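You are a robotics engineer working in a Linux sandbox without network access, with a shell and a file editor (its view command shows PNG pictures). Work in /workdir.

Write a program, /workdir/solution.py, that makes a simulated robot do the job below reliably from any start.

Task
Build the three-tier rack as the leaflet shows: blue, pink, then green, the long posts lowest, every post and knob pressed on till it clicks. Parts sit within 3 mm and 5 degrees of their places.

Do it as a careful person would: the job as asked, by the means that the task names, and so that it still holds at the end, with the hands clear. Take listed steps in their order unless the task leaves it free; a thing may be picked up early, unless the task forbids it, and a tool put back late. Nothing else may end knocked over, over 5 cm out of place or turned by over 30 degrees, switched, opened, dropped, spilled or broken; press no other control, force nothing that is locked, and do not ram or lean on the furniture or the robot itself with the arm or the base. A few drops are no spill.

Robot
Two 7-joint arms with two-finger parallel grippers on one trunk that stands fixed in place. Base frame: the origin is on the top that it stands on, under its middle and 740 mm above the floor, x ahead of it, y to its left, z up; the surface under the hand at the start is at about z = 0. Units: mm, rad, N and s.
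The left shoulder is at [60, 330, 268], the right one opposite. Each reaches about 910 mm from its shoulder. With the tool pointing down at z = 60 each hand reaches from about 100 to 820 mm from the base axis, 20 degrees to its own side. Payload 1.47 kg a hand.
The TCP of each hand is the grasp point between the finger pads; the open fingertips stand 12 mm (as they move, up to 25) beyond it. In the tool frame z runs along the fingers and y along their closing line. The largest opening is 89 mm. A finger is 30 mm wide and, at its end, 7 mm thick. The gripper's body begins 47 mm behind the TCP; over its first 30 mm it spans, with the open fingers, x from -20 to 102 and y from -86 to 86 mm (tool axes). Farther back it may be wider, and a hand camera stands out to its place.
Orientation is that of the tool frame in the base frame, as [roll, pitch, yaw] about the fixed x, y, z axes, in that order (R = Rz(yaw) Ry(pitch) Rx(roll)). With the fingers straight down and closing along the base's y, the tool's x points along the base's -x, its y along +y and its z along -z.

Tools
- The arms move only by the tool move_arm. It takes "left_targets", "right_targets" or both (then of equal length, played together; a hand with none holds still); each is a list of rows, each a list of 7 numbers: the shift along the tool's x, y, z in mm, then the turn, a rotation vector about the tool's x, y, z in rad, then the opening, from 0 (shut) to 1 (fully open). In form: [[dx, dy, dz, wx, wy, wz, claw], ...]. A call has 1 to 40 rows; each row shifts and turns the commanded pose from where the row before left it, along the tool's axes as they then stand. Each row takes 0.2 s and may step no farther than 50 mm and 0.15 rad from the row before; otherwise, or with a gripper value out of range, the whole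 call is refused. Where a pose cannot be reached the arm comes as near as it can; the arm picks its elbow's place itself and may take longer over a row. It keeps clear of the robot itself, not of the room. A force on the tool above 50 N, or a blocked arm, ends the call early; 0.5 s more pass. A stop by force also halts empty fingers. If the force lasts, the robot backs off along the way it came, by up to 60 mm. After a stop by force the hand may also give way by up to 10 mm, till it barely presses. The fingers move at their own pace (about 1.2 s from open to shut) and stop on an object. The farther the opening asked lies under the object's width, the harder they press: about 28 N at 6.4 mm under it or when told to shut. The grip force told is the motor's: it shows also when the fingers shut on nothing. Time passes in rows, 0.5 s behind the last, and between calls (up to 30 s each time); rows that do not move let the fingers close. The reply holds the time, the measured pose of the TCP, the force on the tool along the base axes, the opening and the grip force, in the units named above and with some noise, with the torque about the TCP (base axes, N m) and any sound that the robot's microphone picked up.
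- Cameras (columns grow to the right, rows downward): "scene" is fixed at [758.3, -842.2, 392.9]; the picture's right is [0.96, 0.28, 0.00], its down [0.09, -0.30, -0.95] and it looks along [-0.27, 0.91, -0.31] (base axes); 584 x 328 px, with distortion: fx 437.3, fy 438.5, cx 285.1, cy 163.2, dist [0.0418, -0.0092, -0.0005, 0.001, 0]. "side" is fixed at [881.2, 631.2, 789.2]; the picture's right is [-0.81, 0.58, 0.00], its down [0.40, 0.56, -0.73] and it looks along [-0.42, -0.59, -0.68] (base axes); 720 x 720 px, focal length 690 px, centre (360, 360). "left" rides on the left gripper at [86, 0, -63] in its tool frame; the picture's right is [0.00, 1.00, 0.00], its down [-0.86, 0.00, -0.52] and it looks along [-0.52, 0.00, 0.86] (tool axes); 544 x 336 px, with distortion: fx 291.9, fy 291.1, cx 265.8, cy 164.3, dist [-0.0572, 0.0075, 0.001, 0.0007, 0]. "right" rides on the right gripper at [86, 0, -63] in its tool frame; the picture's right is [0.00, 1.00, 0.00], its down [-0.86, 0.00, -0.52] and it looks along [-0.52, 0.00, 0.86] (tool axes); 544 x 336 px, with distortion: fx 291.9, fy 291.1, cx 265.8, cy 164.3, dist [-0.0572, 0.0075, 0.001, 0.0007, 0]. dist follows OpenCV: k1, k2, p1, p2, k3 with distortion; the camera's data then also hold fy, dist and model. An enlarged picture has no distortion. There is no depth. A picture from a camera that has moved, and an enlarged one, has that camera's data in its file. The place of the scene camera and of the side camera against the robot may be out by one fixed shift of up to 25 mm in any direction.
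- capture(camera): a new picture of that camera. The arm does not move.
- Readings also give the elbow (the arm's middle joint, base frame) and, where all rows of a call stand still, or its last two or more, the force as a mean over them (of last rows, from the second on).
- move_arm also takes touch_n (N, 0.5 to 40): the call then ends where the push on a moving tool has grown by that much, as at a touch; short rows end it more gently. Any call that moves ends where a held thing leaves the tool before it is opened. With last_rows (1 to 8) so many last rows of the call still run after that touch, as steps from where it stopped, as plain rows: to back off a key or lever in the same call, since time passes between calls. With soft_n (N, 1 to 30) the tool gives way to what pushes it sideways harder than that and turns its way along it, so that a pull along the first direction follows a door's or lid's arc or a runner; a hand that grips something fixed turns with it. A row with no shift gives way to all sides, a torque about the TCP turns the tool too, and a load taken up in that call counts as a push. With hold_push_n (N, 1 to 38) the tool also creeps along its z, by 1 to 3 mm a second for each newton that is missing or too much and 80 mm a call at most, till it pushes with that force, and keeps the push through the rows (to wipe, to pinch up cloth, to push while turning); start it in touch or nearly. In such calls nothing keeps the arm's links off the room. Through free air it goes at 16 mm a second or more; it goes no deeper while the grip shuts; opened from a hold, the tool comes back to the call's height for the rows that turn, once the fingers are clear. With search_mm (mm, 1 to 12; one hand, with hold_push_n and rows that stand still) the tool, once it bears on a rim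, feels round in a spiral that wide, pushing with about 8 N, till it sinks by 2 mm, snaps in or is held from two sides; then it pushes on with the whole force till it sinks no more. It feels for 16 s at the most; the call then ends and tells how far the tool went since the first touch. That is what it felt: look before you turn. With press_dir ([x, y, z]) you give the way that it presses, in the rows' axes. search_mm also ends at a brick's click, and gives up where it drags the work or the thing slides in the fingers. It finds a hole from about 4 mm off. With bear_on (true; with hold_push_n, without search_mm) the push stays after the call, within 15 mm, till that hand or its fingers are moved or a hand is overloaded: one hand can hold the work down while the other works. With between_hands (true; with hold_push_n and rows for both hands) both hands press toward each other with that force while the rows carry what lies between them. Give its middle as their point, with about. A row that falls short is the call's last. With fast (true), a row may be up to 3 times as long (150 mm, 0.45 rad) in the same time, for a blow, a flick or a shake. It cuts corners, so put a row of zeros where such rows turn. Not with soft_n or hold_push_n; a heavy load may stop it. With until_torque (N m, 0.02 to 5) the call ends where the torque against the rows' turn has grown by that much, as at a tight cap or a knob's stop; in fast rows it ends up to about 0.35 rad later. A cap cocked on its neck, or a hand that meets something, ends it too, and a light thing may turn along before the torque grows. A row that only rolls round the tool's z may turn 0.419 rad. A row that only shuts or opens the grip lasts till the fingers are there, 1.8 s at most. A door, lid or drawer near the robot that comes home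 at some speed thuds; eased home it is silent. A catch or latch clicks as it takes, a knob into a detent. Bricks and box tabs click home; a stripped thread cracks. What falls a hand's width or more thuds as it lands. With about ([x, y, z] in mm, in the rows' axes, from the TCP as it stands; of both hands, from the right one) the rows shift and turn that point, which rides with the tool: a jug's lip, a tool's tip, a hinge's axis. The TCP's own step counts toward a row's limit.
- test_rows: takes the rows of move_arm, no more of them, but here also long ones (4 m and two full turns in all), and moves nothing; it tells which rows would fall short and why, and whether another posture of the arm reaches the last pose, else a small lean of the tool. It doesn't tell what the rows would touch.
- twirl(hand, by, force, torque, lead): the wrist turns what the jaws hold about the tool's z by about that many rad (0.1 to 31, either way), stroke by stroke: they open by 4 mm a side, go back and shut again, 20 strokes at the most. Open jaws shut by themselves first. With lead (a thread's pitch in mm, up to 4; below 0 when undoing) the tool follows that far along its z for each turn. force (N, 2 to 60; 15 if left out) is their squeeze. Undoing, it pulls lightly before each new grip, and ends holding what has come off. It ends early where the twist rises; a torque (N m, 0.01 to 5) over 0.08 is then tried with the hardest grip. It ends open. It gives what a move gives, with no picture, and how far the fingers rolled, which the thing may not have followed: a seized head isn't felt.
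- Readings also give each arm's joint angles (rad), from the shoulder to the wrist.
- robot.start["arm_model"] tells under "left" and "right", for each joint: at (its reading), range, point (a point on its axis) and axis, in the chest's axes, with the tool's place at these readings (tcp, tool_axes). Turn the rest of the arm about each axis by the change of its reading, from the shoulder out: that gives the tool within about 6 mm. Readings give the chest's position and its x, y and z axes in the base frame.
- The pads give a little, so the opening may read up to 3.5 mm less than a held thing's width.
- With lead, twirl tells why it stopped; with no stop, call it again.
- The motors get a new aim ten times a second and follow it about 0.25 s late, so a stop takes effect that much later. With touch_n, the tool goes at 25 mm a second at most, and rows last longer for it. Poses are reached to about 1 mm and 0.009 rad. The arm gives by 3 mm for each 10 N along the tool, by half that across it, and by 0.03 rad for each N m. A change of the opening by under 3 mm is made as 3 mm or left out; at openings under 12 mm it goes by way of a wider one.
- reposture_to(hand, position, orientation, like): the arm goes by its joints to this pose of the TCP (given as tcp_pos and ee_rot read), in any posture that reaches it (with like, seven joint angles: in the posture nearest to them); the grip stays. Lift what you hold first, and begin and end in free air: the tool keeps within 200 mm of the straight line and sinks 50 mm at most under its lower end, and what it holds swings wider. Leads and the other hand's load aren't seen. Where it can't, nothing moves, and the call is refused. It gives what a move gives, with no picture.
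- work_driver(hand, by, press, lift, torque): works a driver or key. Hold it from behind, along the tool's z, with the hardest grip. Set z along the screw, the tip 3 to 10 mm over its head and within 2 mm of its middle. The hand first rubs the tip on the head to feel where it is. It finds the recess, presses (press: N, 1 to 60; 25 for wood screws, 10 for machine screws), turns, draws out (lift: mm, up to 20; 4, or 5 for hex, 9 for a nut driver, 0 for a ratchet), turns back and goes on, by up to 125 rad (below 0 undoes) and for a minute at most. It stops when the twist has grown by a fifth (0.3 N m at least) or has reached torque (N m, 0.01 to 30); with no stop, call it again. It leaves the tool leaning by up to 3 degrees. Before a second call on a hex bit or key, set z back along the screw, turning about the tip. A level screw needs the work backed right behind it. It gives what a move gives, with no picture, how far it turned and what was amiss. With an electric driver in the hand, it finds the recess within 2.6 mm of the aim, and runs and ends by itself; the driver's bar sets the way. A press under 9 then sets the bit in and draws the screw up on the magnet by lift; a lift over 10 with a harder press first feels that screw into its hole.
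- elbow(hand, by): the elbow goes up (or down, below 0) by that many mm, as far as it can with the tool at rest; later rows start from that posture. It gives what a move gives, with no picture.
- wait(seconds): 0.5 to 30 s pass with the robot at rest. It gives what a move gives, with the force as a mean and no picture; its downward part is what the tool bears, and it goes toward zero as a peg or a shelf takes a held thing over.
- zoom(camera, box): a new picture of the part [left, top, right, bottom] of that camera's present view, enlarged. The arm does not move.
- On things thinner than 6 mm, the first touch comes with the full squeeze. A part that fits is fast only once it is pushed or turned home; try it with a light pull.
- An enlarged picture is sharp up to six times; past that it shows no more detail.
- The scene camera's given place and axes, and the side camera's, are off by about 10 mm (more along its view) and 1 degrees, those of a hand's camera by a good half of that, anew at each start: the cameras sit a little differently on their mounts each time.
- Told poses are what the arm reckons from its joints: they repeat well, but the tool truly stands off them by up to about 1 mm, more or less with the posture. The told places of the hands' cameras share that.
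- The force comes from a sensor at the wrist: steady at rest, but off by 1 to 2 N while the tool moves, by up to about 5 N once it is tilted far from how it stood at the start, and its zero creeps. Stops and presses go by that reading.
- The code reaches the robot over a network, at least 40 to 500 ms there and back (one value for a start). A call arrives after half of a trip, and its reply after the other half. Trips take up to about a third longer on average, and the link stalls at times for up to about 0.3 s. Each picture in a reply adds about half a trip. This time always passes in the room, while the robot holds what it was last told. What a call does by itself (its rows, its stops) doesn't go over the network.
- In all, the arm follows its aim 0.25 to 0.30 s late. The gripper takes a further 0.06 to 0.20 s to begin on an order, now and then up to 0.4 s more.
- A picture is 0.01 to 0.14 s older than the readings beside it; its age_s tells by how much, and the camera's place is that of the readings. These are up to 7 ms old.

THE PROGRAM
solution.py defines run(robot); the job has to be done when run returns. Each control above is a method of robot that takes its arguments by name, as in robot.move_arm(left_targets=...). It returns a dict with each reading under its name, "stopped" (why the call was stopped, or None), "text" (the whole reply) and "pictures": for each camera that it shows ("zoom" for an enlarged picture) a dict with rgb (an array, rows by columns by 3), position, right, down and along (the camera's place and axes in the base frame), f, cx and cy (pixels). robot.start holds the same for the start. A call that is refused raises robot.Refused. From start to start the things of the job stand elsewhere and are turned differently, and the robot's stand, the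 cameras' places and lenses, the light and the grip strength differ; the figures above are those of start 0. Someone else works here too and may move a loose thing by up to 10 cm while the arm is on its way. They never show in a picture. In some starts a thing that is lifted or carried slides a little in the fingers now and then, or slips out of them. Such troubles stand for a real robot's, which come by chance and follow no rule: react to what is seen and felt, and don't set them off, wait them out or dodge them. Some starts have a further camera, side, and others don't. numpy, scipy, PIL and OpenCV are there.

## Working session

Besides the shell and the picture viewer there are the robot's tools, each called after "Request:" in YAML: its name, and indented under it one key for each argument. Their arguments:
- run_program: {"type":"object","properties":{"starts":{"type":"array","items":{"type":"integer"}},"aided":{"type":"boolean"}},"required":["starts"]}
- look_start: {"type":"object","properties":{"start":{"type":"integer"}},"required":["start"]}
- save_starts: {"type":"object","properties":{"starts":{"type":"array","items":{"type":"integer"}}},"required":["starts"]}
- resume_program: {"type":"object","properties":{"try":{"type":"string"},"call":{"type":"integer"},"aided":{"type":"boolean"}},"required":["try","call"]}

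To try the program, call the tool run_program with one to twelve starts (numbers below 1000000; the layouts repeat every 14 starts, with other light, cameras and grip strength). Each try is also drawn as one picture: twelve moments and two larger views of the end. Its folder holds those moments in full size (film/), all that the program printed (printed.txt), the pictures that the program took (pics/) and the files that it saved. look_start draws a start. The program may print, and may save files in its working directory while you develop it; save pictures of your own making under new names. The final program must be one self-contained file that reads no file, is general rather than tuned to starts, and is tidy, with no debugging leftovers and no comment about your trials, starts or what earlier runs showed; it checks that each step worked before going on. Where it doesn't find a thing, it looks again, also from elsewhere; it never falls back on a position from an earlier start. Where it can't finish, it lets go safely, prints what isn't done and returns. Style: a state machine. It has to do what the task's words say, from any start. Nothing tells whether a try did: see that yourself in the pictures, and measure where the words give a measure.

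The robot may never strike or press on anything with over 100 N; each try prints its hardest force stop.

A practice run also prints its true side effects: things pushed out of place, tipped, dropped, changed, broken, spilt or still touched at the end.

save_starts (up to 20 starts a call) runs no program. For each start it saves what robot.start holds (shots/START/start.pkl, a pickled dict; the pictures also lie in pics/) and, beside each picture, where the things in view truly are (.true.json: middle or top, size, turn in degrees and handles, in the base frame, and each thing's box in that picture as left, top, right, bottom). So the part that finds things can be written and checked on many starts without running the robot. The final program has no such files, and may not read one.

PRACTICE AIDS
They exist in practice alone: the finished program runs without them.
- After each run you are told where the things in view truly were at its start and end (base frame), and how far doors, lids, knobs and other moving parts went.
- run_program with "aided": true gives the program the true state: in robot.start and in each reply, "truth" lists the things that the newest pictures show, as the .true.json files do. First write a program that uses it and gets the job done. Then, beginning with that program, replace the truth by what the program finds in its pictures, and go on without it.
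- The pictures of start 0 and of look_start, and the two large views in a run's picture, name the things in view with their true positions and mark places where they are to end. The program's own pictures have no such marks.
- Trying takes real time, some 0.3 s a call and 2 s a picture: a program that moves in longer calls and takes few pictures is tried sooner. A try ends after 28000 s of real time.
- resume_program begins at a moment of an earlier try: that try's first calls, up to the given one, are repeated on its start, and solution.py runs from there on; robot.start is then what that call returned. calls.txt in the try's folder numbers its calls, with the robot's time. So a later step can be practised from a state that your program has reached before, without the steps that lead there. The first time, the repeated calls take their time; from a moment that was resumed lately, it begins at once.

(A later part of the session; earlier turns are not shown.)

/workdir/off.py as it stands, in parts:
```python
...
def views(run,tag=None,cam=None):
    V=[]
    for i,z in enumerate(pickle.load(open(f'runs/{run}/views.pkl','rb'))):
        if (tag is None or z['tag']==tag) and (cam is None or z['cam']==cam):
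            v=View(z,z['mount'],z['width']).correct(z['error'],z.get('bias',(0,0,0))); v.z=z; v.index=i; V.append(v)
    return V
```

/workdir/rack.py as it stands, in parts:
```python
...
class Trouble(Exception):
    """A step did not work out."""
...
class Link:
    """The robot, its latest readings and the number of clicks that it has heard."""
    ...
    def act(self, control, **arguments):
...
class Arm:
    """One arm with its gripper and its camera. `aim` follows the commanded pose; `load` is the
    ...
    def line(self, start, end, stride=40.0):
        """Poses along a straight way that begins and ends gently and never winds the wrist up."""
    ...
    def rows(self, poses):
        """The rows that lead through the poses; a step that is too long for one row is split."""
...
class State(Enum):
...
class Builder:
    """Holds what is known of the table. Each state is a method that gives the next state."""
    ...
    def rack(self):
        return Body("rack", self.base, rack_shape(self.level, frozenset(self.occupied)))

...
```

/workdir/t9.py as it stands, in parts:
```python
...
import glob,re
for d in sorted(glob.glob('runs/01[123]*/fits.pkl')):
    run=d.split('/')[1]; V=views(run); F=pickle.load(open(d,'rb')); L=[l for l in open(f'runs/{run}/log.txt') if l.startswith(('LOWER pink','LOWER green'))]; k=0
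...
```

```bash
cd /workdir && cat > drop.py <<'EOF'
"""Practice only: lets go of a load in mid-carry, to exercise the recovery; snapshots for resume_program."""
import numpy as np,pickle,zlib,os
def install(rack,robot,hazard,budget,seed=0):
    rng=np.random.default_rng(zlib.crc32(str(robot.start.get('truth')).encode())+seed)
    play=rack.Arm.play
    def play2(self,poses,**opt):
        if self.load and not opt and len(poses)>3 and budget.get(self.load.name,0)>0:
            name=self.load.name; rows=self.rows(poses)[:38]
            hits=np.flatnonzero(rng.random(len(rows))<hazard)
            if len(hits):
                k=hits[0]; rows=rows[:k+3]; budget[name]-=1
                for r in rows[k:]: r[6]=min(1,(self.girth+9)/89)
                self.link.act('move_arm',**{self.side+'_targets':rows})
                self.link.act('move_arm',**{self.side+'_targets':[[0]*7]})
                self.aim=self.tool; self.load=None
                raise rack.Trouble(f'the {name} slipped out (let go for practice)')
        return play(self,poses,**opt)
    play2.__code__=play2.__code__.replace(co_name='play')
    rack.Arm.play=play2
def snapshots(rack,L,calls=0):
    n=[calls]; act=rack.Link.act
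    def act2(self,control,**a):
        n[0]+=1; return act(self,control,**a)
    act2.__code__=act2.__code__.replace(co_name='play'); rack.Link.act=act2
    def wrap(name):
        f=getattr(rack.Builder,name)
        def g(self):
            os.makedirs('snap',exist_ok=True); L.say('SNAP',n[0],name)
            class P(pickle.Pickler):
                def persistent_id(s,o): return 'link' if o is self.link else None
            P(open(f'snap/{n[0]}_{name}.pkl','wb')).dump(self.__dict__)
            return f(self)
        setattr(rack.Builder,name,g)
    wrap('recover'); wrap('plan')
def load(path,link=None):
    class U(pickle.Unpickler):
        def persistent_load(s,i): return link
    return U(open(path,'rb')).load()
def restore(rack,path):
    def init(self,robot): self.__dict__.update(load(path,rack.Link(robot))); self.rounds=0
    rack.Builder.__init__=init
    rack.Builder.calibrate=lambda self: rack.State[path[:-4].split('_')[-1].upper()]
EOF
cat > dropsol.py <<'EOF'
import sys; sys.path.insert(0,'/workdir')
import rack,dev,drop
rack.PATIENCE=14
def run(robot):
    drop.install(rack,robot,0.05,{'knob':3})
    dev.run(robot,rack,lambda L: drop.snapshots(rack,L))
EOF
cp dropsol.py solution.py
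```

```text
(no output)
```

Request:
run_program:
  starts: [110,111,112,113,114,115]
  aided: true

```text
start 110: the program ran to its end; ended at 1336 s after 871 calls; force stops 0; side effects: none; picture: runs/016_start110/film.png
truly, at the start (base frame, mm): pink rack tier middle [390.0, 325.0, 30.0], turned 90.0 degrees; green rack tier middle [361.0, -329.0, 30.0], turned -8.0 degrees; long post middle [560.0, -105.0, 52.0], turned -90.0 degrees; long post middle [530.0, -165.0, 52.0], turned -90.0 degrees; long post middle [560.0, -225.0, 52.0], turned -90.0 degrees; long post middle [530.0, -285.0, 52.0], turned -90.0 degrees; short post middle [525.0, 153.0, 22.0], turned 129.0 degrees; short post middle [495.0, 238.0, 22.0], turned 43.0 degrees; short post middle [523.0, 317.0, 22.0], turned -21.0 degrees; short post middle [509.0, 109.0, 22.0], turned -102.0 degrees; rack knob middle [551.0, 49.0, 23.0], turned -93.0 degrees; rack knob middle [520.0, -107.0, 23.0], turned 74.0 degrees; rack knob middle [528.0, -67.0, 23.0], turned -72.0 degrees; rack knob middle [359.0, 194.0, 23.0], turned -151.0 degrees; blue rack tier middle [410.0, 45.0, 30.0], turned 90.0 degrees; black kit board middle [460.0, 45.0, 11.0], turned 90.0 degrees
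truly, at the end (base frame, mm): pink rack tier middle [411.0, 45.0, 126.0], turned -90.0 degrees; green rack tier middle [410.0, 45.0, 202.0], turned -90.0 degrees; long post middle [354.0, 137.0, 78.0], turned -91.0 degrees; long post middle [354.0, -47.0, 78.0], turned -91.0 degrees; long post middle [468.0, -47.0, 78.0], turned -91.0 degrees; long post middle [468.0, 137.0, 78.0], turned -90.0 degrees; short post middle [468.0, -47.0, 164.0], turned 151.0 degrees; short post middle [467.0, 137.0, 164.0], turned 154.0 degrees; short post middle [354.0, -47.0, 164.0], turned 179.0 degrees; short post middle [353.0, 137.0, 164.0], turned 173.0 degrees; rack knob middle [353.0, 137.0, 221.0], turned -107.0 degrees; rack knob middle [354.0, -47.0, 221.0], turned -30.0 degrees; rack knob middle [379.0, -84.0, 22.0], turned 97.0 degrees; rack knob middle [467.0, 138.0, 221.0], turned 74.0 degrees; blue t-shirt middle [235.0, -549.0, 28.0], its own corners (two of the hem, then the upper outer ends) [[298.0, -567.0, 2.0], [269.0, -480.0, 2.0], [239.0, -453.0, 1.0], [279.0, -631.0, 1.0]], the middle of its top edge [135.0, -528.0, 2.0], 20% lying open
PICK: the left hand did not get hold of the pink
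FIT_PART: the knob slipped out (let go for practice)
PICK: the knob slipped out (let go for practice)
FIT_PART: the knob slipped out (let go for practice)
PLAN: no knob is within reach
PLAN: no knob is within reach
PLAN: no knob is within reach
PLAN: no knob is within reach
PLAN: no knob is within reach
Stopped: no knob is within reach. Not done: 1 x knob.
real 1456 s, 232 views

start 111: the program ran to its end; ended at 1540 s after 829 calls; force stops 0; side effects: none; picture: runs/016_start111/film.png
truly, at the start (base frame, mm): pink rack tier middle [390.0, 225.0, 30.0], turned 90.0 degrees; green rack tier middle [336.0, -401.0, 30.0], turned -72.0 degrees; long post middle [560.0, -205.0, 52.0], turned -90.0 degrees; long post middle [530.0, -265.0, 52.0], turned -90.0 degrees; long post middle [560.0, -325.0, 52.0], turned -90.0 degrees; long post middle [530.0, -385.0, 52.0], turned -90.0 degrees; short post middle [445.0, 73.0, 22.0], turned -81.0 degrees; short post middle [489.0, 197.0, 21.0], turned -143.0 degrees; short post middle [559.0, -60.0, 22.0], turned -76.0 degrees; short post middle [604.0, 82.0, 22.0], turned 146.0 degrees; rack knob middle [563.0, -125.0, 23.0], turned -62.0 degrees; rack knob middle [530.0, 45.0, 23.0], turned -126.0 degrees; rack knob middle [477.0, -203.0, 23.0], turned 170.0 degrees; rack knob middle [592.0, 153.0, 23.0], turned 125.0 degrees; blue rack tier middle [410.0, -55.0, 30.0], turned 90.0 degrees; black kit board middle [460.0, -55.0, 11.0], turned 90.0 degrees
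truly, at the end (base frame, mm): pink rack tier middle [410.0, -55.0, 126.0], turned -90.0 degrees; green rack tier middle [411.0, -55.0, 202.0], turned 90.0 degrees; long post middle [353.0, 37.0, 78.0], turned -91.0 degrees; long post middle [467.0, 36.0, 78.0], turned -91.0 degrees; long post middle [466.0, -148.0, 78.0], turned -91.0 degrees; long post middle [352.0, -147.0, 78.0], turned -91.0 degrees; short post middle [467.0, 36.0, 164.0], turned 174.0 degrees; short post middle [467.0, -148.0, 164.0], turned 154.0 degrees; short post middle [353.0, 37.0, 164.0], turned 170.0 degrees; short post middle [353.0, -147.0, 164.0], turned -4.0 degrees; rack knob middle [353.0, -147.0, 221.0], turned 58.0 degrees; rack knob middle [354.0, 37.0, 221.0], turned 160.0 degrees; rack knob middle [467.0, -147.0, 221.0], turned -88.0 degrees; rack knob middle [400.0, 60.0, 22.0], turned 116.0 degrees; blue t-shirt middle [235.0, -649.0, 28.0], its own corners (two of the hem, then the upper outer ends) [[298.0, -667.0, 2.0], [269.0, -580.0, 2.0], [239.0, -553.0, 1.0], [279.0, -731.0, 1.0]], the middle of its top edge [135.0, -628.0, 2.0], 20% lying open
FIT_PART: the knob slipped out (let go for practice)
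PICK: the knob slipped out (let go for practice)
PICK: the knob slipped out (let go for practice)
PLAN: no knob is within reach
PLAN: no knob is within reach
PLAN: no knob is within reach
PLAN: no knob is within reach
PLAN: no knob is within reach
PLAN: no knob is within reach
PLAN: no knob is within reach
Stopped: no knob is within reach. Not done: 1 x knob.
real 1604 s, 225 views

start 112: the program ran to its end; ended at 1374 s after 739 calls; force stops 0; side effects: none; picture: runs/016_start112/film.png
truly, at the start (base frame, mm): pink rack tier middle [366.0, 356.0, 30.0], turned -90.0 degrees; green rack tier middle [382.0, -291.0, 30.0], turned 105.0 degrees; long post middle [560.0, -105.0, 52.0], turned -90.0 degrees; long post middle [530.0, -165.0, 52.0], turned -90.0 degrees; long post middle [560.0, -225.0, 52.0], turned -90.0 degrees; long post middle [530.0, -285.0, 52.0], turned -90.0 degrees; short post middle [542.0, 166.0, 22.0], turned -17.0 degrees; short post middle [502.0, 13.0, 22.0], turned 93.0 degrees; short post middle [418.0, 189.0, 22.0], turned 139.0 degrees; short post middle [513.0, 116.0, 22.0], turned -175.0 degrees; rack knob middle [519.0, 75.0, 23.0], turned -141.0 degrees; rack knob middle [400.0, -91.0, 23.0], turned 73.0 degrees; rack knob middle [471.0, 194.0, 23.0], turned 82.0 degrees; rack knob middle [458.0, 236.0, 23.0], turned 70.0 degrees; blue rack tier middle [410.0, 45.0, 30.0], turned 90.0 degrees; three-tier rack leaflet middle [163.0, 4.0, 133.0], turned 92.0 degrees
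truly, at the end (base frame, mm): pink rack tier middle [409.0, 45.0, 126.0], turned 90.0 degrees; green rack tier middle [409.0, 45.0, 202.0], turned -90.0 degrees; long post middle [352.0, -48.0, 78.0], turned -90.0 degrees; long post middle [352.0, 136.0, 78.0], turned -91.0 degrees; long post middle [466.0, -48.0, 78.0], turned -92.0 degrees; long post middle [466.0, 136.0, 78.0], turned -91.0 degrees; short post middle [352.0, -47.0, 164.0], turned 175.0 degrees; short post middle [352.0, 137.0, 164.0], turned -176.0 degrees; short post middle [466.0, -47.0, 164.0], turned 173.0 degrees; short post middle [466.0, 137.0, 164.0], turned 150.0 degrees; rack knob middle [467.0, -47.0, 221.0], turned 174.0 degrees; rack knob middle [353.0, -48.0, 221.0], turned -137.0 degrees; rack knob middle [351.0, 136.0, 221.0], turned -22.0 degrees; rack knob middle [465.0, 137.0, 221.0], turned -6.0 degrees; blue t-shirt middle [235.0, -549.0, 28.0], its own corners (two of the hem, then the upper outer ends) [[298.0, -567.0, 2.0], [269.0, -480.0, 2.0], [239.0, -453.0, 1.0], [279.0, -631.0, 1.0]], the middle of its top edge [135.0, -528.0, 2.0], 20% lying open
PICK: the green slipped out of the right hand
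FIT_PART: the knob slipped out (let go for practice)
FIT_PART: the knob slipped out (let go for practice)
FIT_PART: the knob slipped out (let go for practice)
PICK: the knob slipped out of the left hand
The rack is built.
real 1536 s, 170 views

start 113: the program ran to its end; ended at 1120 s after 647 calls; force stops 0; side effects: none; picture: runs/016_start113/film.png
truly, at the start (base frame, mm): pink rack tier middle [390.0, 225.0, 30.0], turned 90.0 degrees; green rack tier middle [342.0, -392.0, 30.0], turned 32.0 degrees; long post middle [560.0, -205.0, 52.0], turned -90.0 degrees; long post middle [530.0, -265.0, 52.0], turned -90.0 degrees; long post middle [560.0, -325.0, 52.0], turned -90.0 degrees; long post middle [530.0, -385.0, 52.0], turned -90.0 degrees; short post middle [597.0, 201.0, 22.0], turned -46.0 degrees; short post middle [512.0, 279.0, 22.0], turned 118.0 degrees; short post middle [571.0, 144.0, 22.0], turned -119.0 degrees; short post middle [439.0, 87.0, 22.0], turned -24.0 degrees; rack knob middle [518.0, -167.0, 23.0], turned 22.0 degrees; rack knob middle [593.0, -48.0, 23.0], turned -160.0 degrees; rack knob middle [531.0, -73.0, 23.0], turned 26.0 degrees; rack knob middle [518.0, 101.0, 23.0], turned 85.0 degrees; three-tier rack leaflet middle [175.0, -55.0, 133.0], turned 90.0 degrees; blue rack tier middle [410.0, -55.0, 30.0], turned 90.0 degrees
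truly, at the end (base frame, mm): pink rack tier middle [410.0, -55.0, 126.0], turned -90.0 degrees; green rack tier middle [410.0, -55.0, 202.0], turned -90.0 degrees; long post middle [353.0, -147.0, 78.0], turned -90.0 degrees; long post middle [467.0, -147.0, 78.0], turned -90.0 degrees; long post middle [467.0, 37.0, 78.0], turned -91.0 degrees; long post middle [353.0, 37.0, 78.0], turned -91.0 degrees; short post middle [353.0, -147.0, 164.0], turned 176.0 degrees; short post middle [467.0, 37.0, 164.0], turned 157.0 degrees; short post middle [467.0, -147.0, 164.0], turned -164.0 degrees; short post middle [353.0, 37.0, 164.0], turned -1.0 degrees; rack knob middle [467.0, 37.0, 221.0], turned 85.0 degrees; rack knob middle [354.0, -147.0, 221.0], turned -95.0 degrees; rack knob middle [468.0, -147.0, 221.0], turned 70.0 degrees; rack knob middle [353.0, 37.0, 221.0], turned -30.0 degrees; blue t-shirt middle [235.0, -649.0, 28.0], its own corners (two of the hem, then the upper outer ends) [[298.0, -667.0, 2.0], [269.0, -580.0, 2.0], [239.0, -553.0, 1.0], [279.0, -731.0, 1.0]], the middle of its top edge [135.0, -628.0, 2.0], 20% lying open
SET_ASIDE: the short post slipped out of the left hand
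PICK: the knob slipped out (let go for practice)
FIT_PART: the knob slipped out (let go for practice)
FIT_PART: the knob slipped out (let go for practice)
The rack is built.
real 1339 s, 150 views

start 114: the program ran to its end; ended at 1339 s after 816 calls; force stops 0; side effects: none; picture: runs/016_start114/film.png
truly, at the start (base frame, mm): pink rack tier middle [330.0, 367.0, 30.0], turned -14.0 degrees; green rack tier middle [356.0, -316.0, 30.0], turned -25.0 degrees; long post middle [560.0, -105.0, 52.0], turned -90.0 degrees; long post middle [530.0, -165.0, 52.0], turned -90.0 degrees; long post middle [560.0, -225.0, 52.0], turned -90.0 degrees; long post middle [530.0, -285.0, 52.0], turned -90.0 degrees; short post middle [560.0, 195.0, 42.0], turned -90.0 degrees; short post middle [494.0, 350.0, 22.0], turned 81.0 degrees; short post middle [424.0, 186.0, 22.0], turned -179.0 degrees; short post middle [560.0, 247.0, 22.0], turned -163.0 degrees; rack knob middle [495.0, 213.0, 23.0], turned 176.0 degrees; rack knob middle [391.0, -84.0, 23.0], turned 12.0 degrees; rack knob middle [553.0, -33.0, 23.0], turned 166.0 degrees; rack knob middle [557.0, 145.0, 23.0], turned 158.0 degrees; blue rack tier middle [410.0, 45.0, 30.0], turned 90.0 degrees; three-tier rack leaflet middle [160.0, 35.0, 133.0], turned 90.0 degrees
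truly, at the end (base frame, mm): pink rack tier middle [410.0, 46.0, 126.0], turned 91.0 degrees; green rack tier middle [409.0, 46.0, 202.0], turned 91.0 degrees; long post middle [352.0, 137.0, 78.0], turned -89.0 degrees; long post middle [355.0, -47.0, 78.0], turned -89.0 degrees; long post middle [469.0, -45.0, 78.0], turned -89.0 degrees; long post middle [466.0, 139.0, 78.0], turned -89.0 degrees; short post middle [351.0, 137.0, 164.0], turned -88.0 degrees; short post middle [354.0, -47.0, 164.0], turned 152.0 degrees; short post middle [465.0, 139.0, 164.0], turned 154.0 degrees; short post middle [468.0, -45.0, 164.0], turned -180.0 degrees; rack knob middle [495.0, 213.0, 23.0], turned 176.0 degrees; rack knob middle [391.0, -84.0, 23.0], turned 12.0 degrees; rack knob middle [553.0, -33.0, 23.0], turned 166.0 degrees; rack knob middle [557.0, 145.0, 23.0], turned 158.0 degrees; blue t-shirt middle [235.0, -549.0, 28.0], its own corners (two of the hem, then the upper outer ends) [[298.0, -567.0, 2.0], [269.0, -480.0, 2.0], [239.0, -453.0, 1.0], [279.0, -631.0, 1.0]], the middle of its top edge [135.0, -528.0, 2.0], 20% lying open
CHECK_TIER: the green tier does not sit on the posts
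SURVEY: the rack is not to be seen
SURVEY: the rack is not to be seen
SURVEY: the rack is not to be seen
SURVEY: the rack is not to be seen
PLAN: no green is to be seen
SURVEY: the rack is not to be seen
SURVEY: the rack is not to be seen
SURVEY: the rack is not to be seen
SURVEY: the rack is not to be seen
SURVEY: the rack is not to be seen
SURVEY: the rack is not to be seen
SURVEY: the rack is not to be seen
Stopped: the rack is not to be seen. Not done: green tier, 4 x knob.
real 1386 s, 250 views

start 115: the program ran to its end; ended at 1364 s after 752 calls; force stops 0; side effects: none; picture: runs/016_start115/film.png
truly, at the start (base frame, mm): pink rack tier middle [390.0, 225.0, 30.0], turned 90.0 degrees; green rack tier middle [390.0, -397.0, 30.0], turned 86.0 degrees; long post middle [560.0, -205.0, 52.0], turned -90.0 degrees; long post middle [530.0, -265.0, 52.0], turned -90.0 degrees; long post middle [560.0, -325.0, 52.0], turned -90.0 degrees; long post middle [530.0, -385.0, 52.0], turned -90.0 degrees; short post middle [512.0, 14.0, 22.0], turned -35.0 degrees; short post middle [566.0, 81.0, 22.0], turned 14.0 degrees; short post middle [569.0, -32.0, 22.0], turned 50.0 degrees; short post middle [403.0, 82.0, 22.0], turned -11.0 degrees; rack knob middle [376.0, -192.0, 23.0], turned 164.0 degrees; rack knob middle [409.0, -254.0, 23.0], turned -122.0 degrees; rack knob middle [492.0, 154.0, 23.0], turned -13.0 degrees; rack knob middle [492.0, 218.0, 23.0], turned -127.0 degrees; blue rack tier middle [410.0, -55.0, 30.0], turned 90.0 degrees; black kit board middle [460.0, -55.0, 11.0], turned 90.0 degrees
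truly, at the end (base frame, mm): pink rack tier middle [412.0, -54.0, 126.0], turned -90.0 degrees; green rack tier middle [412.0, -54.0, 202.0], turned -90.0 degrees; long post middle [354.0, 37.0, 78.0], turned -90.0 degrees; long post middle [355.0, -147.0, 78.0], turned -90.0 degrees; long post middle [469.0, -146.0, 78.0], turned -91.0 degrees; long post middle [468.0, 38.0, 78.0], turned -90.0 degrees; short post middle [469.0, -146.0, 164.0], turned 154.0 degrees; short post middle [468.0, 38.0, 164.0], turned 177.0 degrees; short post middle [354.0, 37.0, 164.0], turned -171.0 degrees; short post middle [355.0, -147.0, 164.0], turned 177.0 degrees; rack knob middle [355.0, -146.0, 221.0], turned -61.0 degrees; rack knob middle [469.0, -146.0, 221.0], turned -29.0 degrees; rack knob middle [468.0, 38.0, 221.0], turned -89.0 degrees; rack knob middle [354.0, 38.0, 221.0], turned 30.0 degrees; blue t-shirt middle [235.0, -649.0, 28.0], its own corners (two of the hem, then the upper outer ends) [[298.0, -667.0, 2.0], [269.0, -580.0, 2.0], [239.0, -553.0, 1.0], [279.0, -731.0, 1.0]], the middle of its top edge [135.0, -628.0, 2.0], 20% lying open
PICK: the fingers met something on the way down to the short post
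FIT_PART: the knob slipped out (let go for practice)
FIT_PART: the knob slipped out (let go for practice)
FIT_PART: the knob slipped out (let go for practice)
The rack is built.
real 1593 s, 167 views
```

```bash
cd /workdir && python3 lg.py 016_114 0 22 0 | cut -c1-200; grep "find_tier" runs/016_start114/log.txt | cut -c1-170 | sed -n 4,14p; cat t7.py; grep -h "check_tier" runs/01[2346]*/log.txt | grep " fit" | awk '{print $3,$6}' | sort | tr '\n' ' '
```

```text
--- runs/016_start114
LOWER green 8.7 False off [0.29 0.44 8.71] F [-0.8 -1.9 -0.1]
 t589.0 r move 4 [353.8 45.0 246.0] [-3.13 -0.01 -1.57] F [0.3 -0.5 -1.5] w 2.7 24.9 
 t590.4 r move 3 [355.4 46.4 252.1] [-3.13 -0.01 -1.57] F [0.2 -0.2 -1.2] w 2.7 25.0 
 fit95 see_tier<fit_tier green [76] s 0.85 foot [411.62 47.34 219.15] d [-0.01 0.29 -0.15] turn [0.1 0.07 0.03] axis [-0.02 0.38 100.]
 t592.4 r move 4 [355.0 46.1 239.6] [-3.13 -0.01 -1.57] F [-0.1 -0.7 -1.2] w 2.7 24.8 
 fit96 see_tier<fit_tier green [77 78 79 80] s 0.91 foot [411.18 46.74 206.57] d [-0.04 -0.3 -0.08] turn [-0.12 0.03 0.] axis [0.04 0.59 100.]
 t594.9 r move 2 [355.1 46.2 238.1] [-3.13 -0.01 -1.57] F [0.2 -0.2 -1.1] w 2.7 24.8 
 t596.1 r move 2 [354.1 45.3 234.0] [-3.13 -0.01 -1.57] F [0.3 -0.3 -1.4] w 2.7 24.2 
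 t597.2 r move 2 [353.5 46.1 230.8] [-3.13 -0.01 -1.57] F [0.1 -0.2 -1.2] w 2.7 25.0 
 t598.4 r move 2 [353.0 45.9 228.6] [-3.13 -0.01 -1.57] F [0.3 -0.1 -1.4] w 2.7 25.9 
 t600.2 r feel 10 [352.9 45.7 223.5] [-3.13 -0.00 -1.57] F [-0.2 -0.7 -1.6] w 2.7 24.9 STOP5 touch
 t618.0 r lower_onto 3 {'hold_push_n': 10 'search_mm': 4 'press_dir': [-0.00071097979243966 0.00922025150142532 0.999473393296789]} [349.6 44.6 216.3] [-3.11 -0.00 -1.55] F [2.0 -3.6 7.9] w 3.2 25.6 {
LOWER green 0.1 True off [-3.24 0.42 0.07] F [2. -3.6 7.9]
 t619.1 r press 2 [350.0 44.8 216.3] [-3.11 -0.00 -1.55] F [1.8 -4.6 9.8] w 2.7 25.3 
 t621.3 r grip 1 [350.2 44.6 216.3] [-3.12 -0.00 -1.55] F [0.6 -0.3 -0.3] w 20.1 0.0 
 t623.0 r move 5 [347.1 45.6 264.1] [-3.13 -0.01 -1.55] F [0.2 0.1 -0.4] w 20.1 0.1 
 t624.3 r rest<go 0 [347.2 45.5 264.1] [-3.13 -0.01 -1.55] F [0.5 0.0 -0.5] w 20.1 0.0 
 t625.4 r move 2 [349.2 44.2 269.7] [-3.11 -0.00 -1.55] F [0.4 -0.4 -0.1] w 20.1 0.0 
== CHECK_TIER 
 t629.6 r move 17 [470.0 -470.0 318.7] [3.14 0.00 0.0] F [0.2 -0.4 -0.5] w 20.1 0.1 
 t630.9 l move 3 [408.1 215.4 430.8] [3.13 0.23 1.56] F [-0.7 -0.3 -0.8] w 88.4 0.0 
 fit97 check_tier green [81] s 0.46 foot [407.19 47.6 180.81] d [-2.25 1.36 -3.19] turn [0.55 -0.42 -0.13] axis [-0.74 -0.96 99.99]
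!! TROUBLE the green tier does not sit on the posts
  fit3 find_tier<take_stock blue [3, 9, 4] s 0.86 foot [409.96  44.87  12.5 ] d [-0.04  0.87  0.5 ] turn [-0.08  0.35  2.95] axis [  0.61   0.15 100.  ]
  fit4 find_tier<take_stock blue [6, 8, 5] s 0.21 foot [ 247.67 -520.12    7.  ] d [-14.33  15.88  -5.  ] turn [-0.97 -1.34 -3.85] axis [-2.28  1.77 99.96]
  fit5 find_tier<take_stock pink [2, 1, 0] s 0.82 foot [330.45 366.92  11.91] d [ 4.45 -1.08 -0.09] turn [-0.06 -0.11  0.97] axis [ -0.19   0.09 100.  ]
  fit6 find_tier<take_stock green [5, 6, 7] s 0.77 foot [ 355.43 -316.49   11.72] d [ 1.43 -0.49 -0.28] turn [-0.04 -0.02  2.54] axis [ -0.03   0.07 100.  ]
  fit98 find_tier<take_stock pink [88, 87, 86] s 0.52 foot [409.95  46.39 107.82] d [ 0.51  0.15 -0.18] turn [-0.31 -1.09  1.46] axis [-1.91  0.52 99.98]
  fit99 find_tier<take_stock pink [100, 102, 101] s 0.50 foot [410.11  46.37 108.5 ] d [0.67 0.13 0.5 ] turn [-0.44  0.24  1.51] axis [  0.41   0.77 100.  ]
  fit100 find_tier<take_stock pink [114, 116, 115] s 0.55 foot [410.05  46.35 108.45] d [0.61 0.11 0.45] turn [-0.38  0.16  1.4 ] axis [  0.27   0.66 100.  ]
  fit101 find_tier<take_stock pink [130, 128, 129] s 0.48 foot [409.96  46.44 107.98] d [ 0.52  0.2  -0.02] turn [-0.21  0.04  1.46] axis [  0.06   0.37 100.  ]
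  fit102 find_tier<take_stock pink [150, 144, 143] s 0.56 foot [409.9   46.06 107.73] d [ 0.46 -0.18 -0.27] turn [-0.29 -0.32  1.45] axis [ -0.57   0.5  100.  ]
  fit103 find_tier<take_stock green [150, 143, 144] s 0.30 foot [350.69 111.84 269.95] d [-12.97  11.64  -7.88] turn [ 0.43 -0.69 -7.83] axis [ 91.57 -29.28  27.54]
  fit104 find_tier<take_stock green [150, 143, 144] s 0.29 foot [387.53  68.31 275.36] d [13.   14.65  5.62] turn [-0.41  0.1  -1.11] axis [86.91 15.56 46.95]
from off import *
import sys
ims=[]
for a in sys.argv[1:]:
    run,i=a.split(':'); run=run.replace('_','_start'); V=views(run); f=pickle.load(open(f'runs/{run}/fits.pkl','rb'))[int(i)]
    v=V[f['views'][0]]
    ims+=[draw(v,[f['result']],k=4,crop=330),draw(V[v.index+1],[f['result']],k=1.5,crop=330)]
sheet(ims,4)
green 0.46 green 0.90 green 0.90 green 0.90 green 0.90 green 0.90 green 0.91 green 0.91 green 0.91 green 0.91 green 0.91 green 0.92 green 0.93 green 0.93 green 0.93 green 0.93 green 0.93 green 0.93 pink 0.86 pink 0.88 pink 0.89 pink 0.89 pink 0.89 pink 0.89 pink 0.89 pink 0.89 pink 0.90 pink 0.90 pink 0.90 pink 0.90 pink 0.90 pink 0.91 pink 0.92 pink 0.93 pink 0.93 pink 0.94 
```

```bash
cd /workdir && awk '/== FIT_TIER/{n++} n==2' runs/016_start114/log.txt | grep -E "fit[0-9]|LOWER|lower_onto" | head -24 | sed -E 's/ q \[.*\] e [0-9.]+//; s/  +/ /g' | cut -c1-420 | grep -v "creep"; cat > t14.py <<'EOF'
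from off import *
V=views('016_start114')
for i in range(60,83):
    v=V[i]; T=v.z['truth']
    if i in (61,66,67,71,76,77,81): print(i,v.z['tag'],[(t['name'][:5],t['centre'],t['yaw'],t['tilt']) for t in T if t['name'][:5] in('green','short','pink ')])
EOF
python3 t14.py; grep -h "^LOWER \(pink\|green\)" runs/01[46]*/log.txt | cut -c1-60 | awk '{printf "%s ", $2" "$3}'
```

```text
 fit89 track_rack<fit_tier rack [61] s 0.84 foot [409.56 46. 12.02] d [0.27 1.22 0.02] turn [0.02 0. 0.07] axis [ 0. -0.03 100. ]
 fit90 track_rack<fit_tier rack [62, 63, 64, 65] s 0.91 foot [409.41 46.54 11.67] d [-0.15 0.56 -0.33] turn [ 0.18 0.02 -0.03] axis [ 0.03 -0.31 100. ]
 fit91 see_tier<fit_tier green [66] s 0.84 foot [409.95 48.69 217.93] d [-0.63 1.42 -0.77] turn [0.43 0.42 0.01] axis [ 0.9 -0.51 99.99]
 fit92 see_tier<fit_tier green [67, 68, 69, 70] s 0.91 foot [410.97 47.25 206.84] d [-0.04 -0.21 -0.18] turn [-0.06 0.15 -0.08] axis [ -0.24 0.61 100. ]
LOWER green 9.2 False off [0.37 0.01 9.23] F [ 0.1 0.1 -1.2]
 fit93 see_tier<fit_tier green [71] s 0.83 foot [410.69 47.1 218.66] d [0.12 0.05 0.22] turn [ 0.1 -0.07 0.02] axis [ -0.37 0.43 100. ]
 fit94 see_tier<fit_tier green [72, 73, 74, 75] s 0.91 foot [410.79 47.05 206.82] d [-0.13 -0.15 0.17] turn [-0.07 -0.1 -0.02] axis [ -0.35 0.55 100. ]
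LOWER green 8.7 False off [0.29 0.44 8.71] F [-0.8 -1.9 -0.1]
 fit95 see_tier<fit_tier green [76] s 0.85 foot [411.62 47.34 219.15] d [-0.01 0.29 -0.15] turn [0.1 0.07 0.03] axis [ -0.02 0.38 100. ]
 fit96 see_tier<fit_tier green [77, 78, 79, 80] s 0.91 foot [411.18 46.74 206.57] d [-0.04 -0.3 -0.08] turn [-0.12 0.03 0. ] axis [ 0.04 0.59 100. ]
 t618.0 r lower_onto 3 {'hold_push_n': 10, 'search_mm': 4, 'press_dir': [-0.005071097979243966, 0.008922025150142532, 0.9999473393296789]} [349.6, 44.6, 216.3] [-3.119, -0.004, -1.557] F [2.0, -3.6, 7.9] w 3.2 25.6 {'the right tool went since the first touch': [-3.5, -1.3, -0.1]}
LOWER green 0.1 True off [-3.24 0.42 0.07] F [ 2. -3.6 7.9]
 fit97 check_tier green [81] s 0.46 foot [407.19 47.6 180.81] d [-2.25 1.36 -3.19] turn [ 0.55 -0.42 -0.13] axis [-0.74 -0.96 99.99]
 fit98 find_tier<take_stock pink [88, 87, 86] s 0.52 foot [409.95 46.39 107.82] d [ 0.51 0.15 -0.18] turn [-0.31 -1.09 1.46] axis [-1.91 0.52 99.98]
 fit99 find_tier<take_stock pink [100, 102, 101] s 0.50 foot [410.11 46.37 108.5 ] d [0.67 0.13 0.5 ] turn [-0.44 0.24 1.51] axis [ 0.41 0.77 100. ]
 fit100 find_tier<take_stock pink [114, 116, 115] s 0.55 foot [410.05 46.35 108.45] d [0.61 0.11 0.45] turn [-0.38 0.16 1.4 ] axis [ 0.27 0.66 100. ]
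 fit101 find_tier<take_stock pink [130, 128, 129] s 0.48 foot [409.96 46.44 107.98] d [ 0.52 0.2 -0.02] turn [-0.21 0.04 1.46] axis [ 0.06 0.37 100. ]
 fit102 find_tier<take_stock pink [150, 144, 143] s 0.56 foot [409.9 46.06 107.73] d [ 0.46 -0.18 -0.27] turn [-0.29 -0.32 1.45] axis [ -0.57 0.5 100. ]
 fit103 find_tier<take_stock green [150, 143, 144] s 0.30 foot [350.69 111.84 269.95] d [-12.97 11.64 -7.88] turn [ 0.43 -0.69 -7.83] axis [ 91.57 -29.28 27.54]
 fit104 find_tier<take_stock green [150, 143, 144] s 0.29 foot [387.53 68.31 275.36] d [13. 14.65 5.62] turn [-0.41 0.1 -1.11] axis [86.91 15.56 46.95]
 fit105 find_tier<take_stock green [150, 143, 144] s 0.30 foot [383.48 66.97 274.74] d [ 8.25 13.55 5.08] turn [ 0.55 -0.14 -1.25] axis [84.2 11.07 52.8 ]
 fit106 find_tier<take_stock green [150, 144, 151] s 0.38 foot [352.08 25.5 290.89] d [ 1.99 -13.59 -6.17] turn [0.31 0.01 2.6 ] axis [96.16 19.83 19. ]
 fit107 find_tier<take_stock pink [156, 158, 157] s 0.52 foot [409.99 46.39 108.81] d [0.09 0.32 0.81] turn [-0.5 -0.11 -0.02] axis [ -0.19 0.87 100. ]
 fit108 find_tier<take_stock pink [170, 172, 171] s 0.53 foot [410.02 46.34 108.45] d [0.13 0.28 0.45] turn [-0.32 -0.04 -0.02] axis [ -0.08 0.56 100. ]
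61 fit_tier [('pink ', [410.0, 45.0, 126.0], 90.0, 0), ('green', [356.0, -316.0, 66.0], -25.0, 0), ('short', [353.0, 137.0, 164.0], -90.0, 0), ('short', [352.0, -47.0, 164.0], 151.0, 0), ('short', [467.0, 137.0, 164.0], 153.0, 0), ('short', [466.0, -47.0, 164.0], 179.0, 0)]
66 fit_tier [('pink ', [410.0, 45.0, 126.0], 90.0, 0), ('green', [410.0, 48.0, 237.0], 90.0, 1), ('short', [353.0, 137.0, 164.0], -90.0, 0), ('short', [352.0, -47.0, 164.0], 151.0, 0), ('short', [467.0, 137.0, 164.0], 153.0, 0), ('short', [466.0, -47.0, 164.0], 179.0, 0)]
67 watch_corners [('pink ', [410.0, 45.0, 126.0], 90.0, 0), ('green', [411.0, 47.0, 226.0], 90.0, 1), ('short', [353.0, 137.0, 164.0], -90.0, 0), ('short', [352.0, -47.0, 164.0], 151.0, 0), ('short', [467.0, 137.0, 164.0], 153.0, 0), ('short', [466.0, -47.0, 164.0], 179.0, 0)]
71 fit_tier [('pink ', [410.0, 45.0, 126.0], 90.0, 0), ('green', [411.0, 47.0, 238.0], 90.0, 1), ('short', [353.0, 138.0, 164.0], -90.0, 0), ('short', [352.0, -46.0, 164.0], 151.0, 0), ('short', [467.0, 137.0, 164.0], 152.0, 0), ('short', [466.0, -47.0, 164.0], 179.0, 0)]
76 fit_tier [('pink ', [409.0, 45.0, 126.0], 89.0, 0), ('green', [412.0, 47.0, 238.0], 90.0, 1), ('short', [353.0, 138.0, 164.0], -90.0, 0), ('short', [352.0, -46.0, 164.0], 151.0, 0), ('short', [467.0, 137.0, 164.0], 152.0, 0), ('short', [466.0, -47.0, 164.0], 179.0, 0)]
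77 watch_corners [('pink ', [409.0, 45.0, 126.0], 89.0, 0), ('green', [412.0, 46.0, 226.0], 90.0, 1), ('short', [353.0, 138.0, 164.0], -90.0, 0), ('short', [352.0, -46.0, 164.0], 151.0, 0), ('short', [467.0, 137.0, 164.0], 152.0, 0), ('short', [466.0, -47.0, 164.0], 179.0, 0)]
81 check_tier [('pink ', [410.0, 46.0, 126.0], 91.0, 0), ('green', [409.0, 46.0, 202.0], 91.0, 0), ('short', [351.0, 137.0, 164.0], -88.0, 0), ('short', [354.0, -47.0, 164.0], 152.0, 0), ('short', [465.0, 139.0, 164.0], 154.0, 0), ('short', [468.0, -45.0, 164.0], -180.0, 0)]
pink -0.7 green -0.2 pink 0.0 green -0.9 pink 0.7 green 0.1 pink 0.3 green 0.1 pink 9.4 pink -0.5 green 0.3 pink 8.9 pink -0.1 green 7.3 green -0.1 pink -0.2 green 0.7 pink -0.3 green 0.5 pink -0.3 green -0.4 pink -0.2 green 9.2 green 8.7 green 0.1 pink 8.5 pink 8.1 pink 0.5 green -0.5 
```

```bash
cd /workdir && sed -i "s#runs/01\[123\]\*#runs/01[2346]*#" t9.py && python3 t9.py 2>&1 | awk '{print}' | sort -k24 -n | cut -c1-150 | awk '{print $1,$2,"rack",$6,"dz",$11,"tier",$19,$21,"rel",$24,$26,"h",$28}' | column -c 200
```

```text
bash: column: command not found
```

```bash
cd /workdir && python3 t9.py > v/o1.txt 2>&1; sed -E 's/ y err| free:| err y|\||s [0-9.]+ [0-9.]+//g; s/  +/ /g' v/o1.txt | sort -k14 -n | paste - - 
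```

```text
83 r rack -2.6 dy 0.3 dz -1.1 tier -1.4 z -1.5 rel -1.2 -> -0.9 9.0	83 r rack -2.6 dy 0.3 dz -1.1 tier -1.6 z -0.8 rel -1.0 -> -0.7 8.7
13 l rack -0.7 dy 0.1 dz -0.2 tier 0.2 z -0.2 rel -0.9 -> -0.9 -0.4	14 l rack -1.0 dy 0.2 dz -0.7 tier -0.1 z -1.2 rel -0.8 -> -0.6 8.7
87 r rack -0.8 dy 0.0 dz -0.2 tier -0.1 z -0.4 rel -0.7 -> -0.7 0.0	91 r rack -1.1 dy 0.2 dz -0.6 tier -0.4 z -0.5 rel -0.7 -> -0.5 -0.5
14 l rack -1.0 dy 0.2 dz -0.7 tier -0.4 z -1.2 rel -0.6 -> -0.4 9.2	83 r rack -2.6 dy 0.3 dz -1.1 tier -2.0 z -1.4 rel -0.6 -> -0.3 -0.4
74 r rack -0.9 dy 0.2 dz -0.8 tier -0.4 z -1.0 rel -0.5 -> -0.3 -0.7	10 l rack -0.5 dy 0.1 dz -0.4 tier -0.1 z -1.4 rel -0.4 -> -0.3 7.3
11 r rack -1.2 dy 0.1 dz -0.2 tier -0.8 z -0.1 rel -0.4 -> -0.3 -0.2	14 r rack -0.6 dy 0.2 dz -0.7 tier -0.2 z -0.1 rel -0.4 -> -0.2 -0.2
15 l rack 0.0 dy 0.1 dz -0.3 tier 0.4 z -0.2 rel -0.4 -> -0.3 -0.5	85 r rack -0.8 dy 0.2 dz -0.8 tier -0.4 z -0.7 rel -0.4 -> -0.2 -0.7
87 l rack -0.6 dy 0.1 dz -0.4 tier -0.2 z -0.7 rel -0.4 -> -0.3 -0.9	10 r rack -0.3 dy 0.1 dz -0.3 tier 0.0 z -0.2 rel -0.3 -> -0.2 -0.1
67 r rack -0.5 dy 0.1 dz -0.6 tier -0.2 z -0.5 rel -0.3 -> -0.2 -1.0	10 l rack -0.5 dy 0.1 dz -0.4 tier -0.2 z -0.9 rel -0.2 -> -0.1 -0.1
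82 l rack -1.0 dy 0.1 dz -0.5 tier -0.7 z -0.6 rel -0.2 -> -0.1 0.4	89 l rack 0.1 dy -0.0 dz 0.2 tier 0.3 z 0.2 rel -0.2 -> -0.2 0.1
91 l rack 0.1 dy -0.1 dz 0.4 tier 0.3 z 0.0 rel -0.2 -> -0.3 0.3	10 r rack -0.3 dy 0.1 dz -0.3 tier -0.2 z -0.1 rel -0.1 -> -0.0 8.9
14 l rack -1.0 dy 0.2 dz -0.7 tier -0.8 z -1.4 rel -0.1 -> 0.1 0.1	70 r rack -0.2 dy 0.1 dz -0.4 tier -0.1 z -0.6 rel -0.1 -> 0.0 0.1
80 r rack -0.9 dy 0.2 dz -0.8 tier -0.8 z -0.6 rel -0.1 -> 0.1 0.2	82 r rack -0.2 dy 0.1 dz -0.4 tier -0.1 z -0.6 rel -0.1 -> 0.0 -0.2
89 r rack -0.5 dy 0.0 dz -0.2 tier -0.3 z -0.0 rel -0.1 -> -0.1 0.7	15 r rack -0.5 dy 0.1 dz -0.3 tier -0.5 z -0.0 rel 0.0 -> 0.1 8.5
70 l rack -0.5 dy 0.0 dz 0.0 tier -0.5 z -1.3 rel 0.0 -> 0.0 -0.8	74 l rack 0.0 dy 0.1 dz -0.2 tier -0.0 z -0.4 rel 0.0 -> 0.1 -0.4
90 l rack -1.2 dy 0.0 dz -0.1 tier -1.2 z 0.0 rel -0.0 -> 0.0 0.1	91 r rack -1.1 dy 0.2 dz -0.6 tier -1.0 z -1.0 rel -0.0 -> 0.1 9.4
13 r rack -1.0 dy 0.1 dz -0.3 tier -1.1 z -0.2 rel 0.1 -> 0.2 -0.3	58 r rack -1.3 dy 0.2 dz -0.7 tier -1.4 z -1.1 rel 0.1 -> 0.3 8.7
67 l rack -0.6 dy 0.1 dz -0.1 tier -0.7 z -0.1 rel 0.1 -> 0.1 -0.1	15 r rack -0.5 dy 0.1 dz -0.3 tier -0.6 z -0.4 rel 0.2 -> 0.3 8.1
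58 l rack -0.1 dy -0.1 dz 0.4 tier -0.3 z 0.2 rel 0.2 -> 0.1 0.6	80 l rack -0.3 dy 0.0 dz -0.1 tier -0.6 z 0.0 rel 0.2 -> 0.3 -0.2
15 r rack -0.5 dy 0.1 dz -0.3 tier -0.8 z -0.7 rel 0.3 -> 0.4 0.5	58 r rack -1.3 dy 0.2 dz -0.7 tier -1.6 z -0.4 rel 0.3 -> 0.4 0.0
90 r rack -0.3 dy 0.0 dz -0.1 tier -0.6 z -0.6 rel 0.3 -> 0.3 0.3	12 l rack -0.0 dy -0.1 dz 0.3 tier -0.5 z 0.1 rel 0.4 -> 0.4 0.5
83 l rack -0.1 dy 0.1 dz -0.2 tier -0.6 z -0.9 rel 0.5 -> 0.6 -0.1	12 r rack -0.4 dy 0.1 dz -0.3 tier -0.9 z -0.2 rel 0.6 -> 0.6 -0.3
11 l rack 0.9 dy -0.0 dz 0.1 tier 0.3 z -0.5 rel 0.7 -> 0.6 0.7	85 l rack -0.2 dy 0.0 dz -0.0 tier -0.9 z -0.4 rel 0.7 -> 0.7 -0.2
```

```bash
cd /workdir && cat > story.py <<'EOF'
"""story.py RUNPREFIX name : states, troubles and stock of that kind after the first trouble"""
import glob,sys,re
for f in sorted(glob.glob(f"runs/{sys.argv[1].replace('_','_start')}*/log.txt")):
    print('##',f[5:-8]); on=len(sys.argv)>3; last=None; line=[]; snap=''
    for l in open(f):
        if l.startswith('SNAP'): snap=l.split()[1]
        if l.startswith('!!') and re.search(sys.argv[2],l): on=True
        if not on: continue
        if l.startswith('!!'): o='!!'+l[10:].strip()[:48]
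        elif l.startswith('stock'): o='\n  @%s '%snap+' '.join('%s%s%s'%(n[0],list(map(int,p)),'' if a[2]==1 else a) for n,p,a in eval(l[l.index('[('):]) if re.search(sys.argv[2],n)).replace(',','')
        elif l.startswith('== PICK'): m=re.search(r"\('(\w)\w+', '(\w+).*?array\(\[(.*?)\]\), 'merit (.*?)', (.*?), '(\w+)_grasps', 'pitch (.*?)'",l); o='%s:%s(%s %s m%s p%s)'%(m[1],m[6][:4],m[2][0],' '.join('%.0f'%float(x) for x in m[3].split(',')[:2]),m[4],m[7])
        elif l.startswith('LOWER'): o='ok' if float(re.search(r' (-?[\d.]+) (True|False)',l)[1])<5 else 'rim'
        else: continue
        line.append(o)
    rows=' '.join(line).split('\n'); print('\n'.join(r for i,r in enumerate(rows) if i<2 or r[-30:]!=rows[i-1][-30:] or r[-30:]!=rows[i-2][-30:]))
EOF
python3 story.py 016 knob;  python3 lg.py 016_115 0 7 0 | cut -c1-200
```

```text
## 016_start110
!!the knob slipped out (let go for practice) 
  @462 k[375 -126 22][0.5 -0.8 0.0] k[359 194 23] k[528 -67 23] r:fitt(k 528 -67 m11.9 p-0.18) !!the knob slipped out (let go for practice) 
  @558 k[359 194 23] k[375 -126 22][0.5 -0.8 0.0] k[379 -85 23] l:fitt(k 359 194 m6.9 p-0.35) ok r:fitt(k 379 -85 m5.1 p-0.35) r:turn(k 369 -117 m17.2 p0.80) r:fitt(k 394 -176 m18.0 p0.00) ok !!no knob is within reach 
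  @664 k[379 -85 23] r:fitt(k 379 -85 m-0.9 p-0.35) !!no knob is within reach 
  @705 k[380 -85 22][-1.0 -0.1 0.0] !!no knob is within reach 
  @744 k[379 -85 23] r:fitt(k 378 -85 m-6.5 p-0.35) !!no knob is within reach 
  @783 k[378 -85 23] r:fitt(k 378 -85 m-12.6 p-0.35) !!no knob is within reach 
  @824 k[378 -85 23] r:fitt(k 378 -85 m-19.0 p-0.35)
## 016_start111
!!the knob slipped out (let go for practice) 
  @354 k[401 60 22][0.9 0.4 0.0] k[478 -204 23] k[563 -126 23] k[531 44 23] r:fitt(k 563 -126 m18.0 p0.00) !!the knob slipped out (let go for practice) 
  @449 k[531 44 23] k[401 60 22][0.9 0.4 0.0] k[477 -204 23] k[565 -126 23] r:fitt(k 565 -126 m15.9 p0.00) ok l:fitt(k 531 44 m11.8 p-0.18) ok r:fitt(k 477 -204 m7.4 p-0.35) ok !!no knob is within reach 
  @557 k[401 60 22][0.9 0.4 0.0] !!no knob is within reach 
  @593 k[400 60 22][0.9 0.4 0.0] !!no knob is within reach 
  @785 k[400 60 22][0.9 0.4 0.0]
## 016_start112
!!the knob slipped out (let go for practice) 
  @417 k[496 227 23] k[400 -91 23] k[471 194 23] k[519 75 23] l:fitt(k 496 227 m16.7 p0.00) !!the knob slipped out (let go for practice) 
  @513 k[529 170 22][-0.5 0.9 0.0] k[400 -92 23] k[471 194 23] k[547 137 22][0.6 0.8 0.0] l:fitt(k 471 194 m7.4 p-0.35) ok r:fitt(k 400 -92 m6.6 p-0.35) ok l:turn(k 534 160 m17.6 p0.80) l:fitt(k 586 160 m17.2 p0.00) !!the knob slipped out of the left hand 
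  @618 k[589 158 23] k[547 137 22][0.6 0.8 0.0] l:fitt(k 589 158 m17.0 p0.00) ok l:turn(k 540 128 m17.0 p0.80) l:movi(k 553 144 m11.3 p-0.18) l:turn(k 573 111 m15.0 p0.80) l:fitt(k 574 88 m18.0 p0.00) ok
## 016_start113
!!the knob slipped out (let go for practice) 
  @412 k[519 -167 23] k[532 -73 23] k[519 101 23] k[593 -48 23] r:fitt(k 593 -48 m17.0 p0.00) !!the knob slipped out (let go for practice) 
  @506 k[532 -73 23] k[519 101 23] k[519 -167 23] k[591 -49 23] r:fitt(k 591 -49 m17.0 p0.00) ok l:fitt(k 519 101 m15.1 p0.00) ok r:fitt(k 532 -73 m12.7 p-0.18) ok r:fitt(k 519 -167 m8.2 p-0.35) ok
## 016_start114

## 016_start115
!!the knob slipped out (let go for practice) 
  @451 k[376 -193 23] k[409 -255 23] k[492 153 23] k[426 109 22][1.0 -0.1 0.0] l:movi(k 415 110 m2.7 p0.00) l:fitt(k 492 153 m18.0 p0.00) !!the knob slipped out (let go for practice) 
  @554 k[376 -193 23] k[396 148 22][0.8 0.6 0.0] k[444 -299 22][-0.6 0.8 0.0] k[496 157 22][0.7 0.7 0.0] r:movi(k 451 -308 m17.1 p0.00) r:fitt(k 376 -193 m6.9 p-0.35) ok r:turn(k 499 -290 m17.3 p0.80) r:fitt(k 490 -296 m18.0 p0.00) ok l:turn(k 488 149 m16.9 p0.80) l:turn(k 387 141 m16.8 p0.80) l:fitt(k 430 184 m18.0 p0.00) ok l:movi(k 503 163 m16.4 p0.00) l:turn(k 473 188 m17.6 p0.80) l:fitt(k 454 208 m18.0 p0.00) ok
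--- runs/016_start115
SNAP 54 plan
== PICK ('left' 'short post' ([486.89 30.03 21.5]) 'merit 17.3' 34.0 'moving_grasps' 'pitch 0.00')
 t115.9 l move 16 [506.6 15.6 96.3] [3.14 0.00 -0.59] F [0.1 0.2 -0.3] w 34.0 0.0 
 fit7 fit_part<examine short post [20] s 1.00 foot [486.7 30.17 21.68] d [-0.19 0.14 0.18] turn [0.02 0.03 -0.16] axis [82.61 -56.35 -0.07]
 fit8 fit_part<examine short post [20] s 0.81 foot [528.08 1.94 21.29] d [-0.2 -0.03 -0.21] turn [0.37 0.55 -0.17] axis [-82.6 56.36 1.15]
 t117.7 l move 3 [506.6 15.9 77.4] [3.14 0.00 -0.59] F [0.2 -0.1 -0.2] w 34.0 0.2 
 t120.0 l feel 9 [506.6 15.2 54.0] [3.14 0.00 -0.59] F [0.0 0.1 0.4] w 34.0 0.0 STOP8 touch
!! TROUBLE the fingers met something on the way down to the short post
```

```bash
cd /workdir && cat t4.py; grep -h "grip 1\|grip<take" runs/01[46]*/log.txt | grep -o " w [0-9.]* [0-9.]*" | awk '$3>10{print int($2*2)/2}' | sort -n | uniq -c | tr '\n' ';'; grep "^stock" runs/016_start115/log.txt | head -2 | grep -o "short post', [^)]*" | tr '\n' ' '
```

```text
"""Monte Carlo: parts dropped into the top tier"""
from off import *
import sys
def fake(side):
    a=Arm.__new__(Arm); a.side=side; a.sign=1 if side=='left' else -1; a.shoulder=np.array([60,330.*a.sign,268]); a.mounts=[MOUNT]; return a
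arms=[fake('left'),fake('right')]
def cases(level,n,seed=0):
    rng=np.random.default_rng(seed); name=FITTINGS[level]; base=pose((410,-5,12),np.pi/2*UP); k=0
    while k<n:
        occ=frozenset(rng.permutation(4)[:rng.integers(4)].tolist()); rack=Body('rack',base,rack_shape(level,occ))
        m=carry(base,(rng.uniform(-92,92),rng.uniform(-57,57),storey(level)+FLOOR+RADIUS)); yaw=rng.uniform(0,6.28)
        walls=rack.balls[rack.balls[:,2]>m[2]-5]
        p=resting(name,m,heading(yaw))
        if gap(p.balls,walls)<0.5: continue
        roll=rng.exponential(40)
        while roll>0 and gap(p.balls,walls)>1: m=m+heading(yaw+1.57); roll-=1; p=resting(name,m,heading(yaw))
        k+=1; yield rack,p
if __name__=='__main__':
  for level in range(3):
    r=Counter(); t0=time.time()
    for rack,p in cases(level,60):
        for f in (fitting_grasps,turning_grasps,moving_grasps):
            g=best_grasp(arms,f(p),[rack])
            if g: r[f.__name__+('_end' if g.girth>20 else '')]+=1; break
        else: r['none']+=1
    print(level,r,'%.0f s'%(time.time()-t0))
      2 0;     23 2.5;     14 18;    202 18.5;      1 19;short post', [570.0, -32.0, 22.0], [0.6, 0.8, 0.0] short post', [513.0, 12.0, 22.0], [0.8, -0.6, 0.0] short post', [404.0, 81.0, 22.0], [1.0, -0.2, 0.0] short post', [568.0, 81.0, 22.0], [1.0, 0.2, 0.0] short post', [568.0, 79.0, 22.0], [1.0, 0.3, 0.0] short post', [404.0, 80.0, 22.0], [1.0, -0.2, 0.0] short post', [570.0, -31.0, 22.0], [0.6, 0.8, 0.0] short post', [535.0, 29.0, 22.0], [0.2, -1.0, 0.0] 
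```

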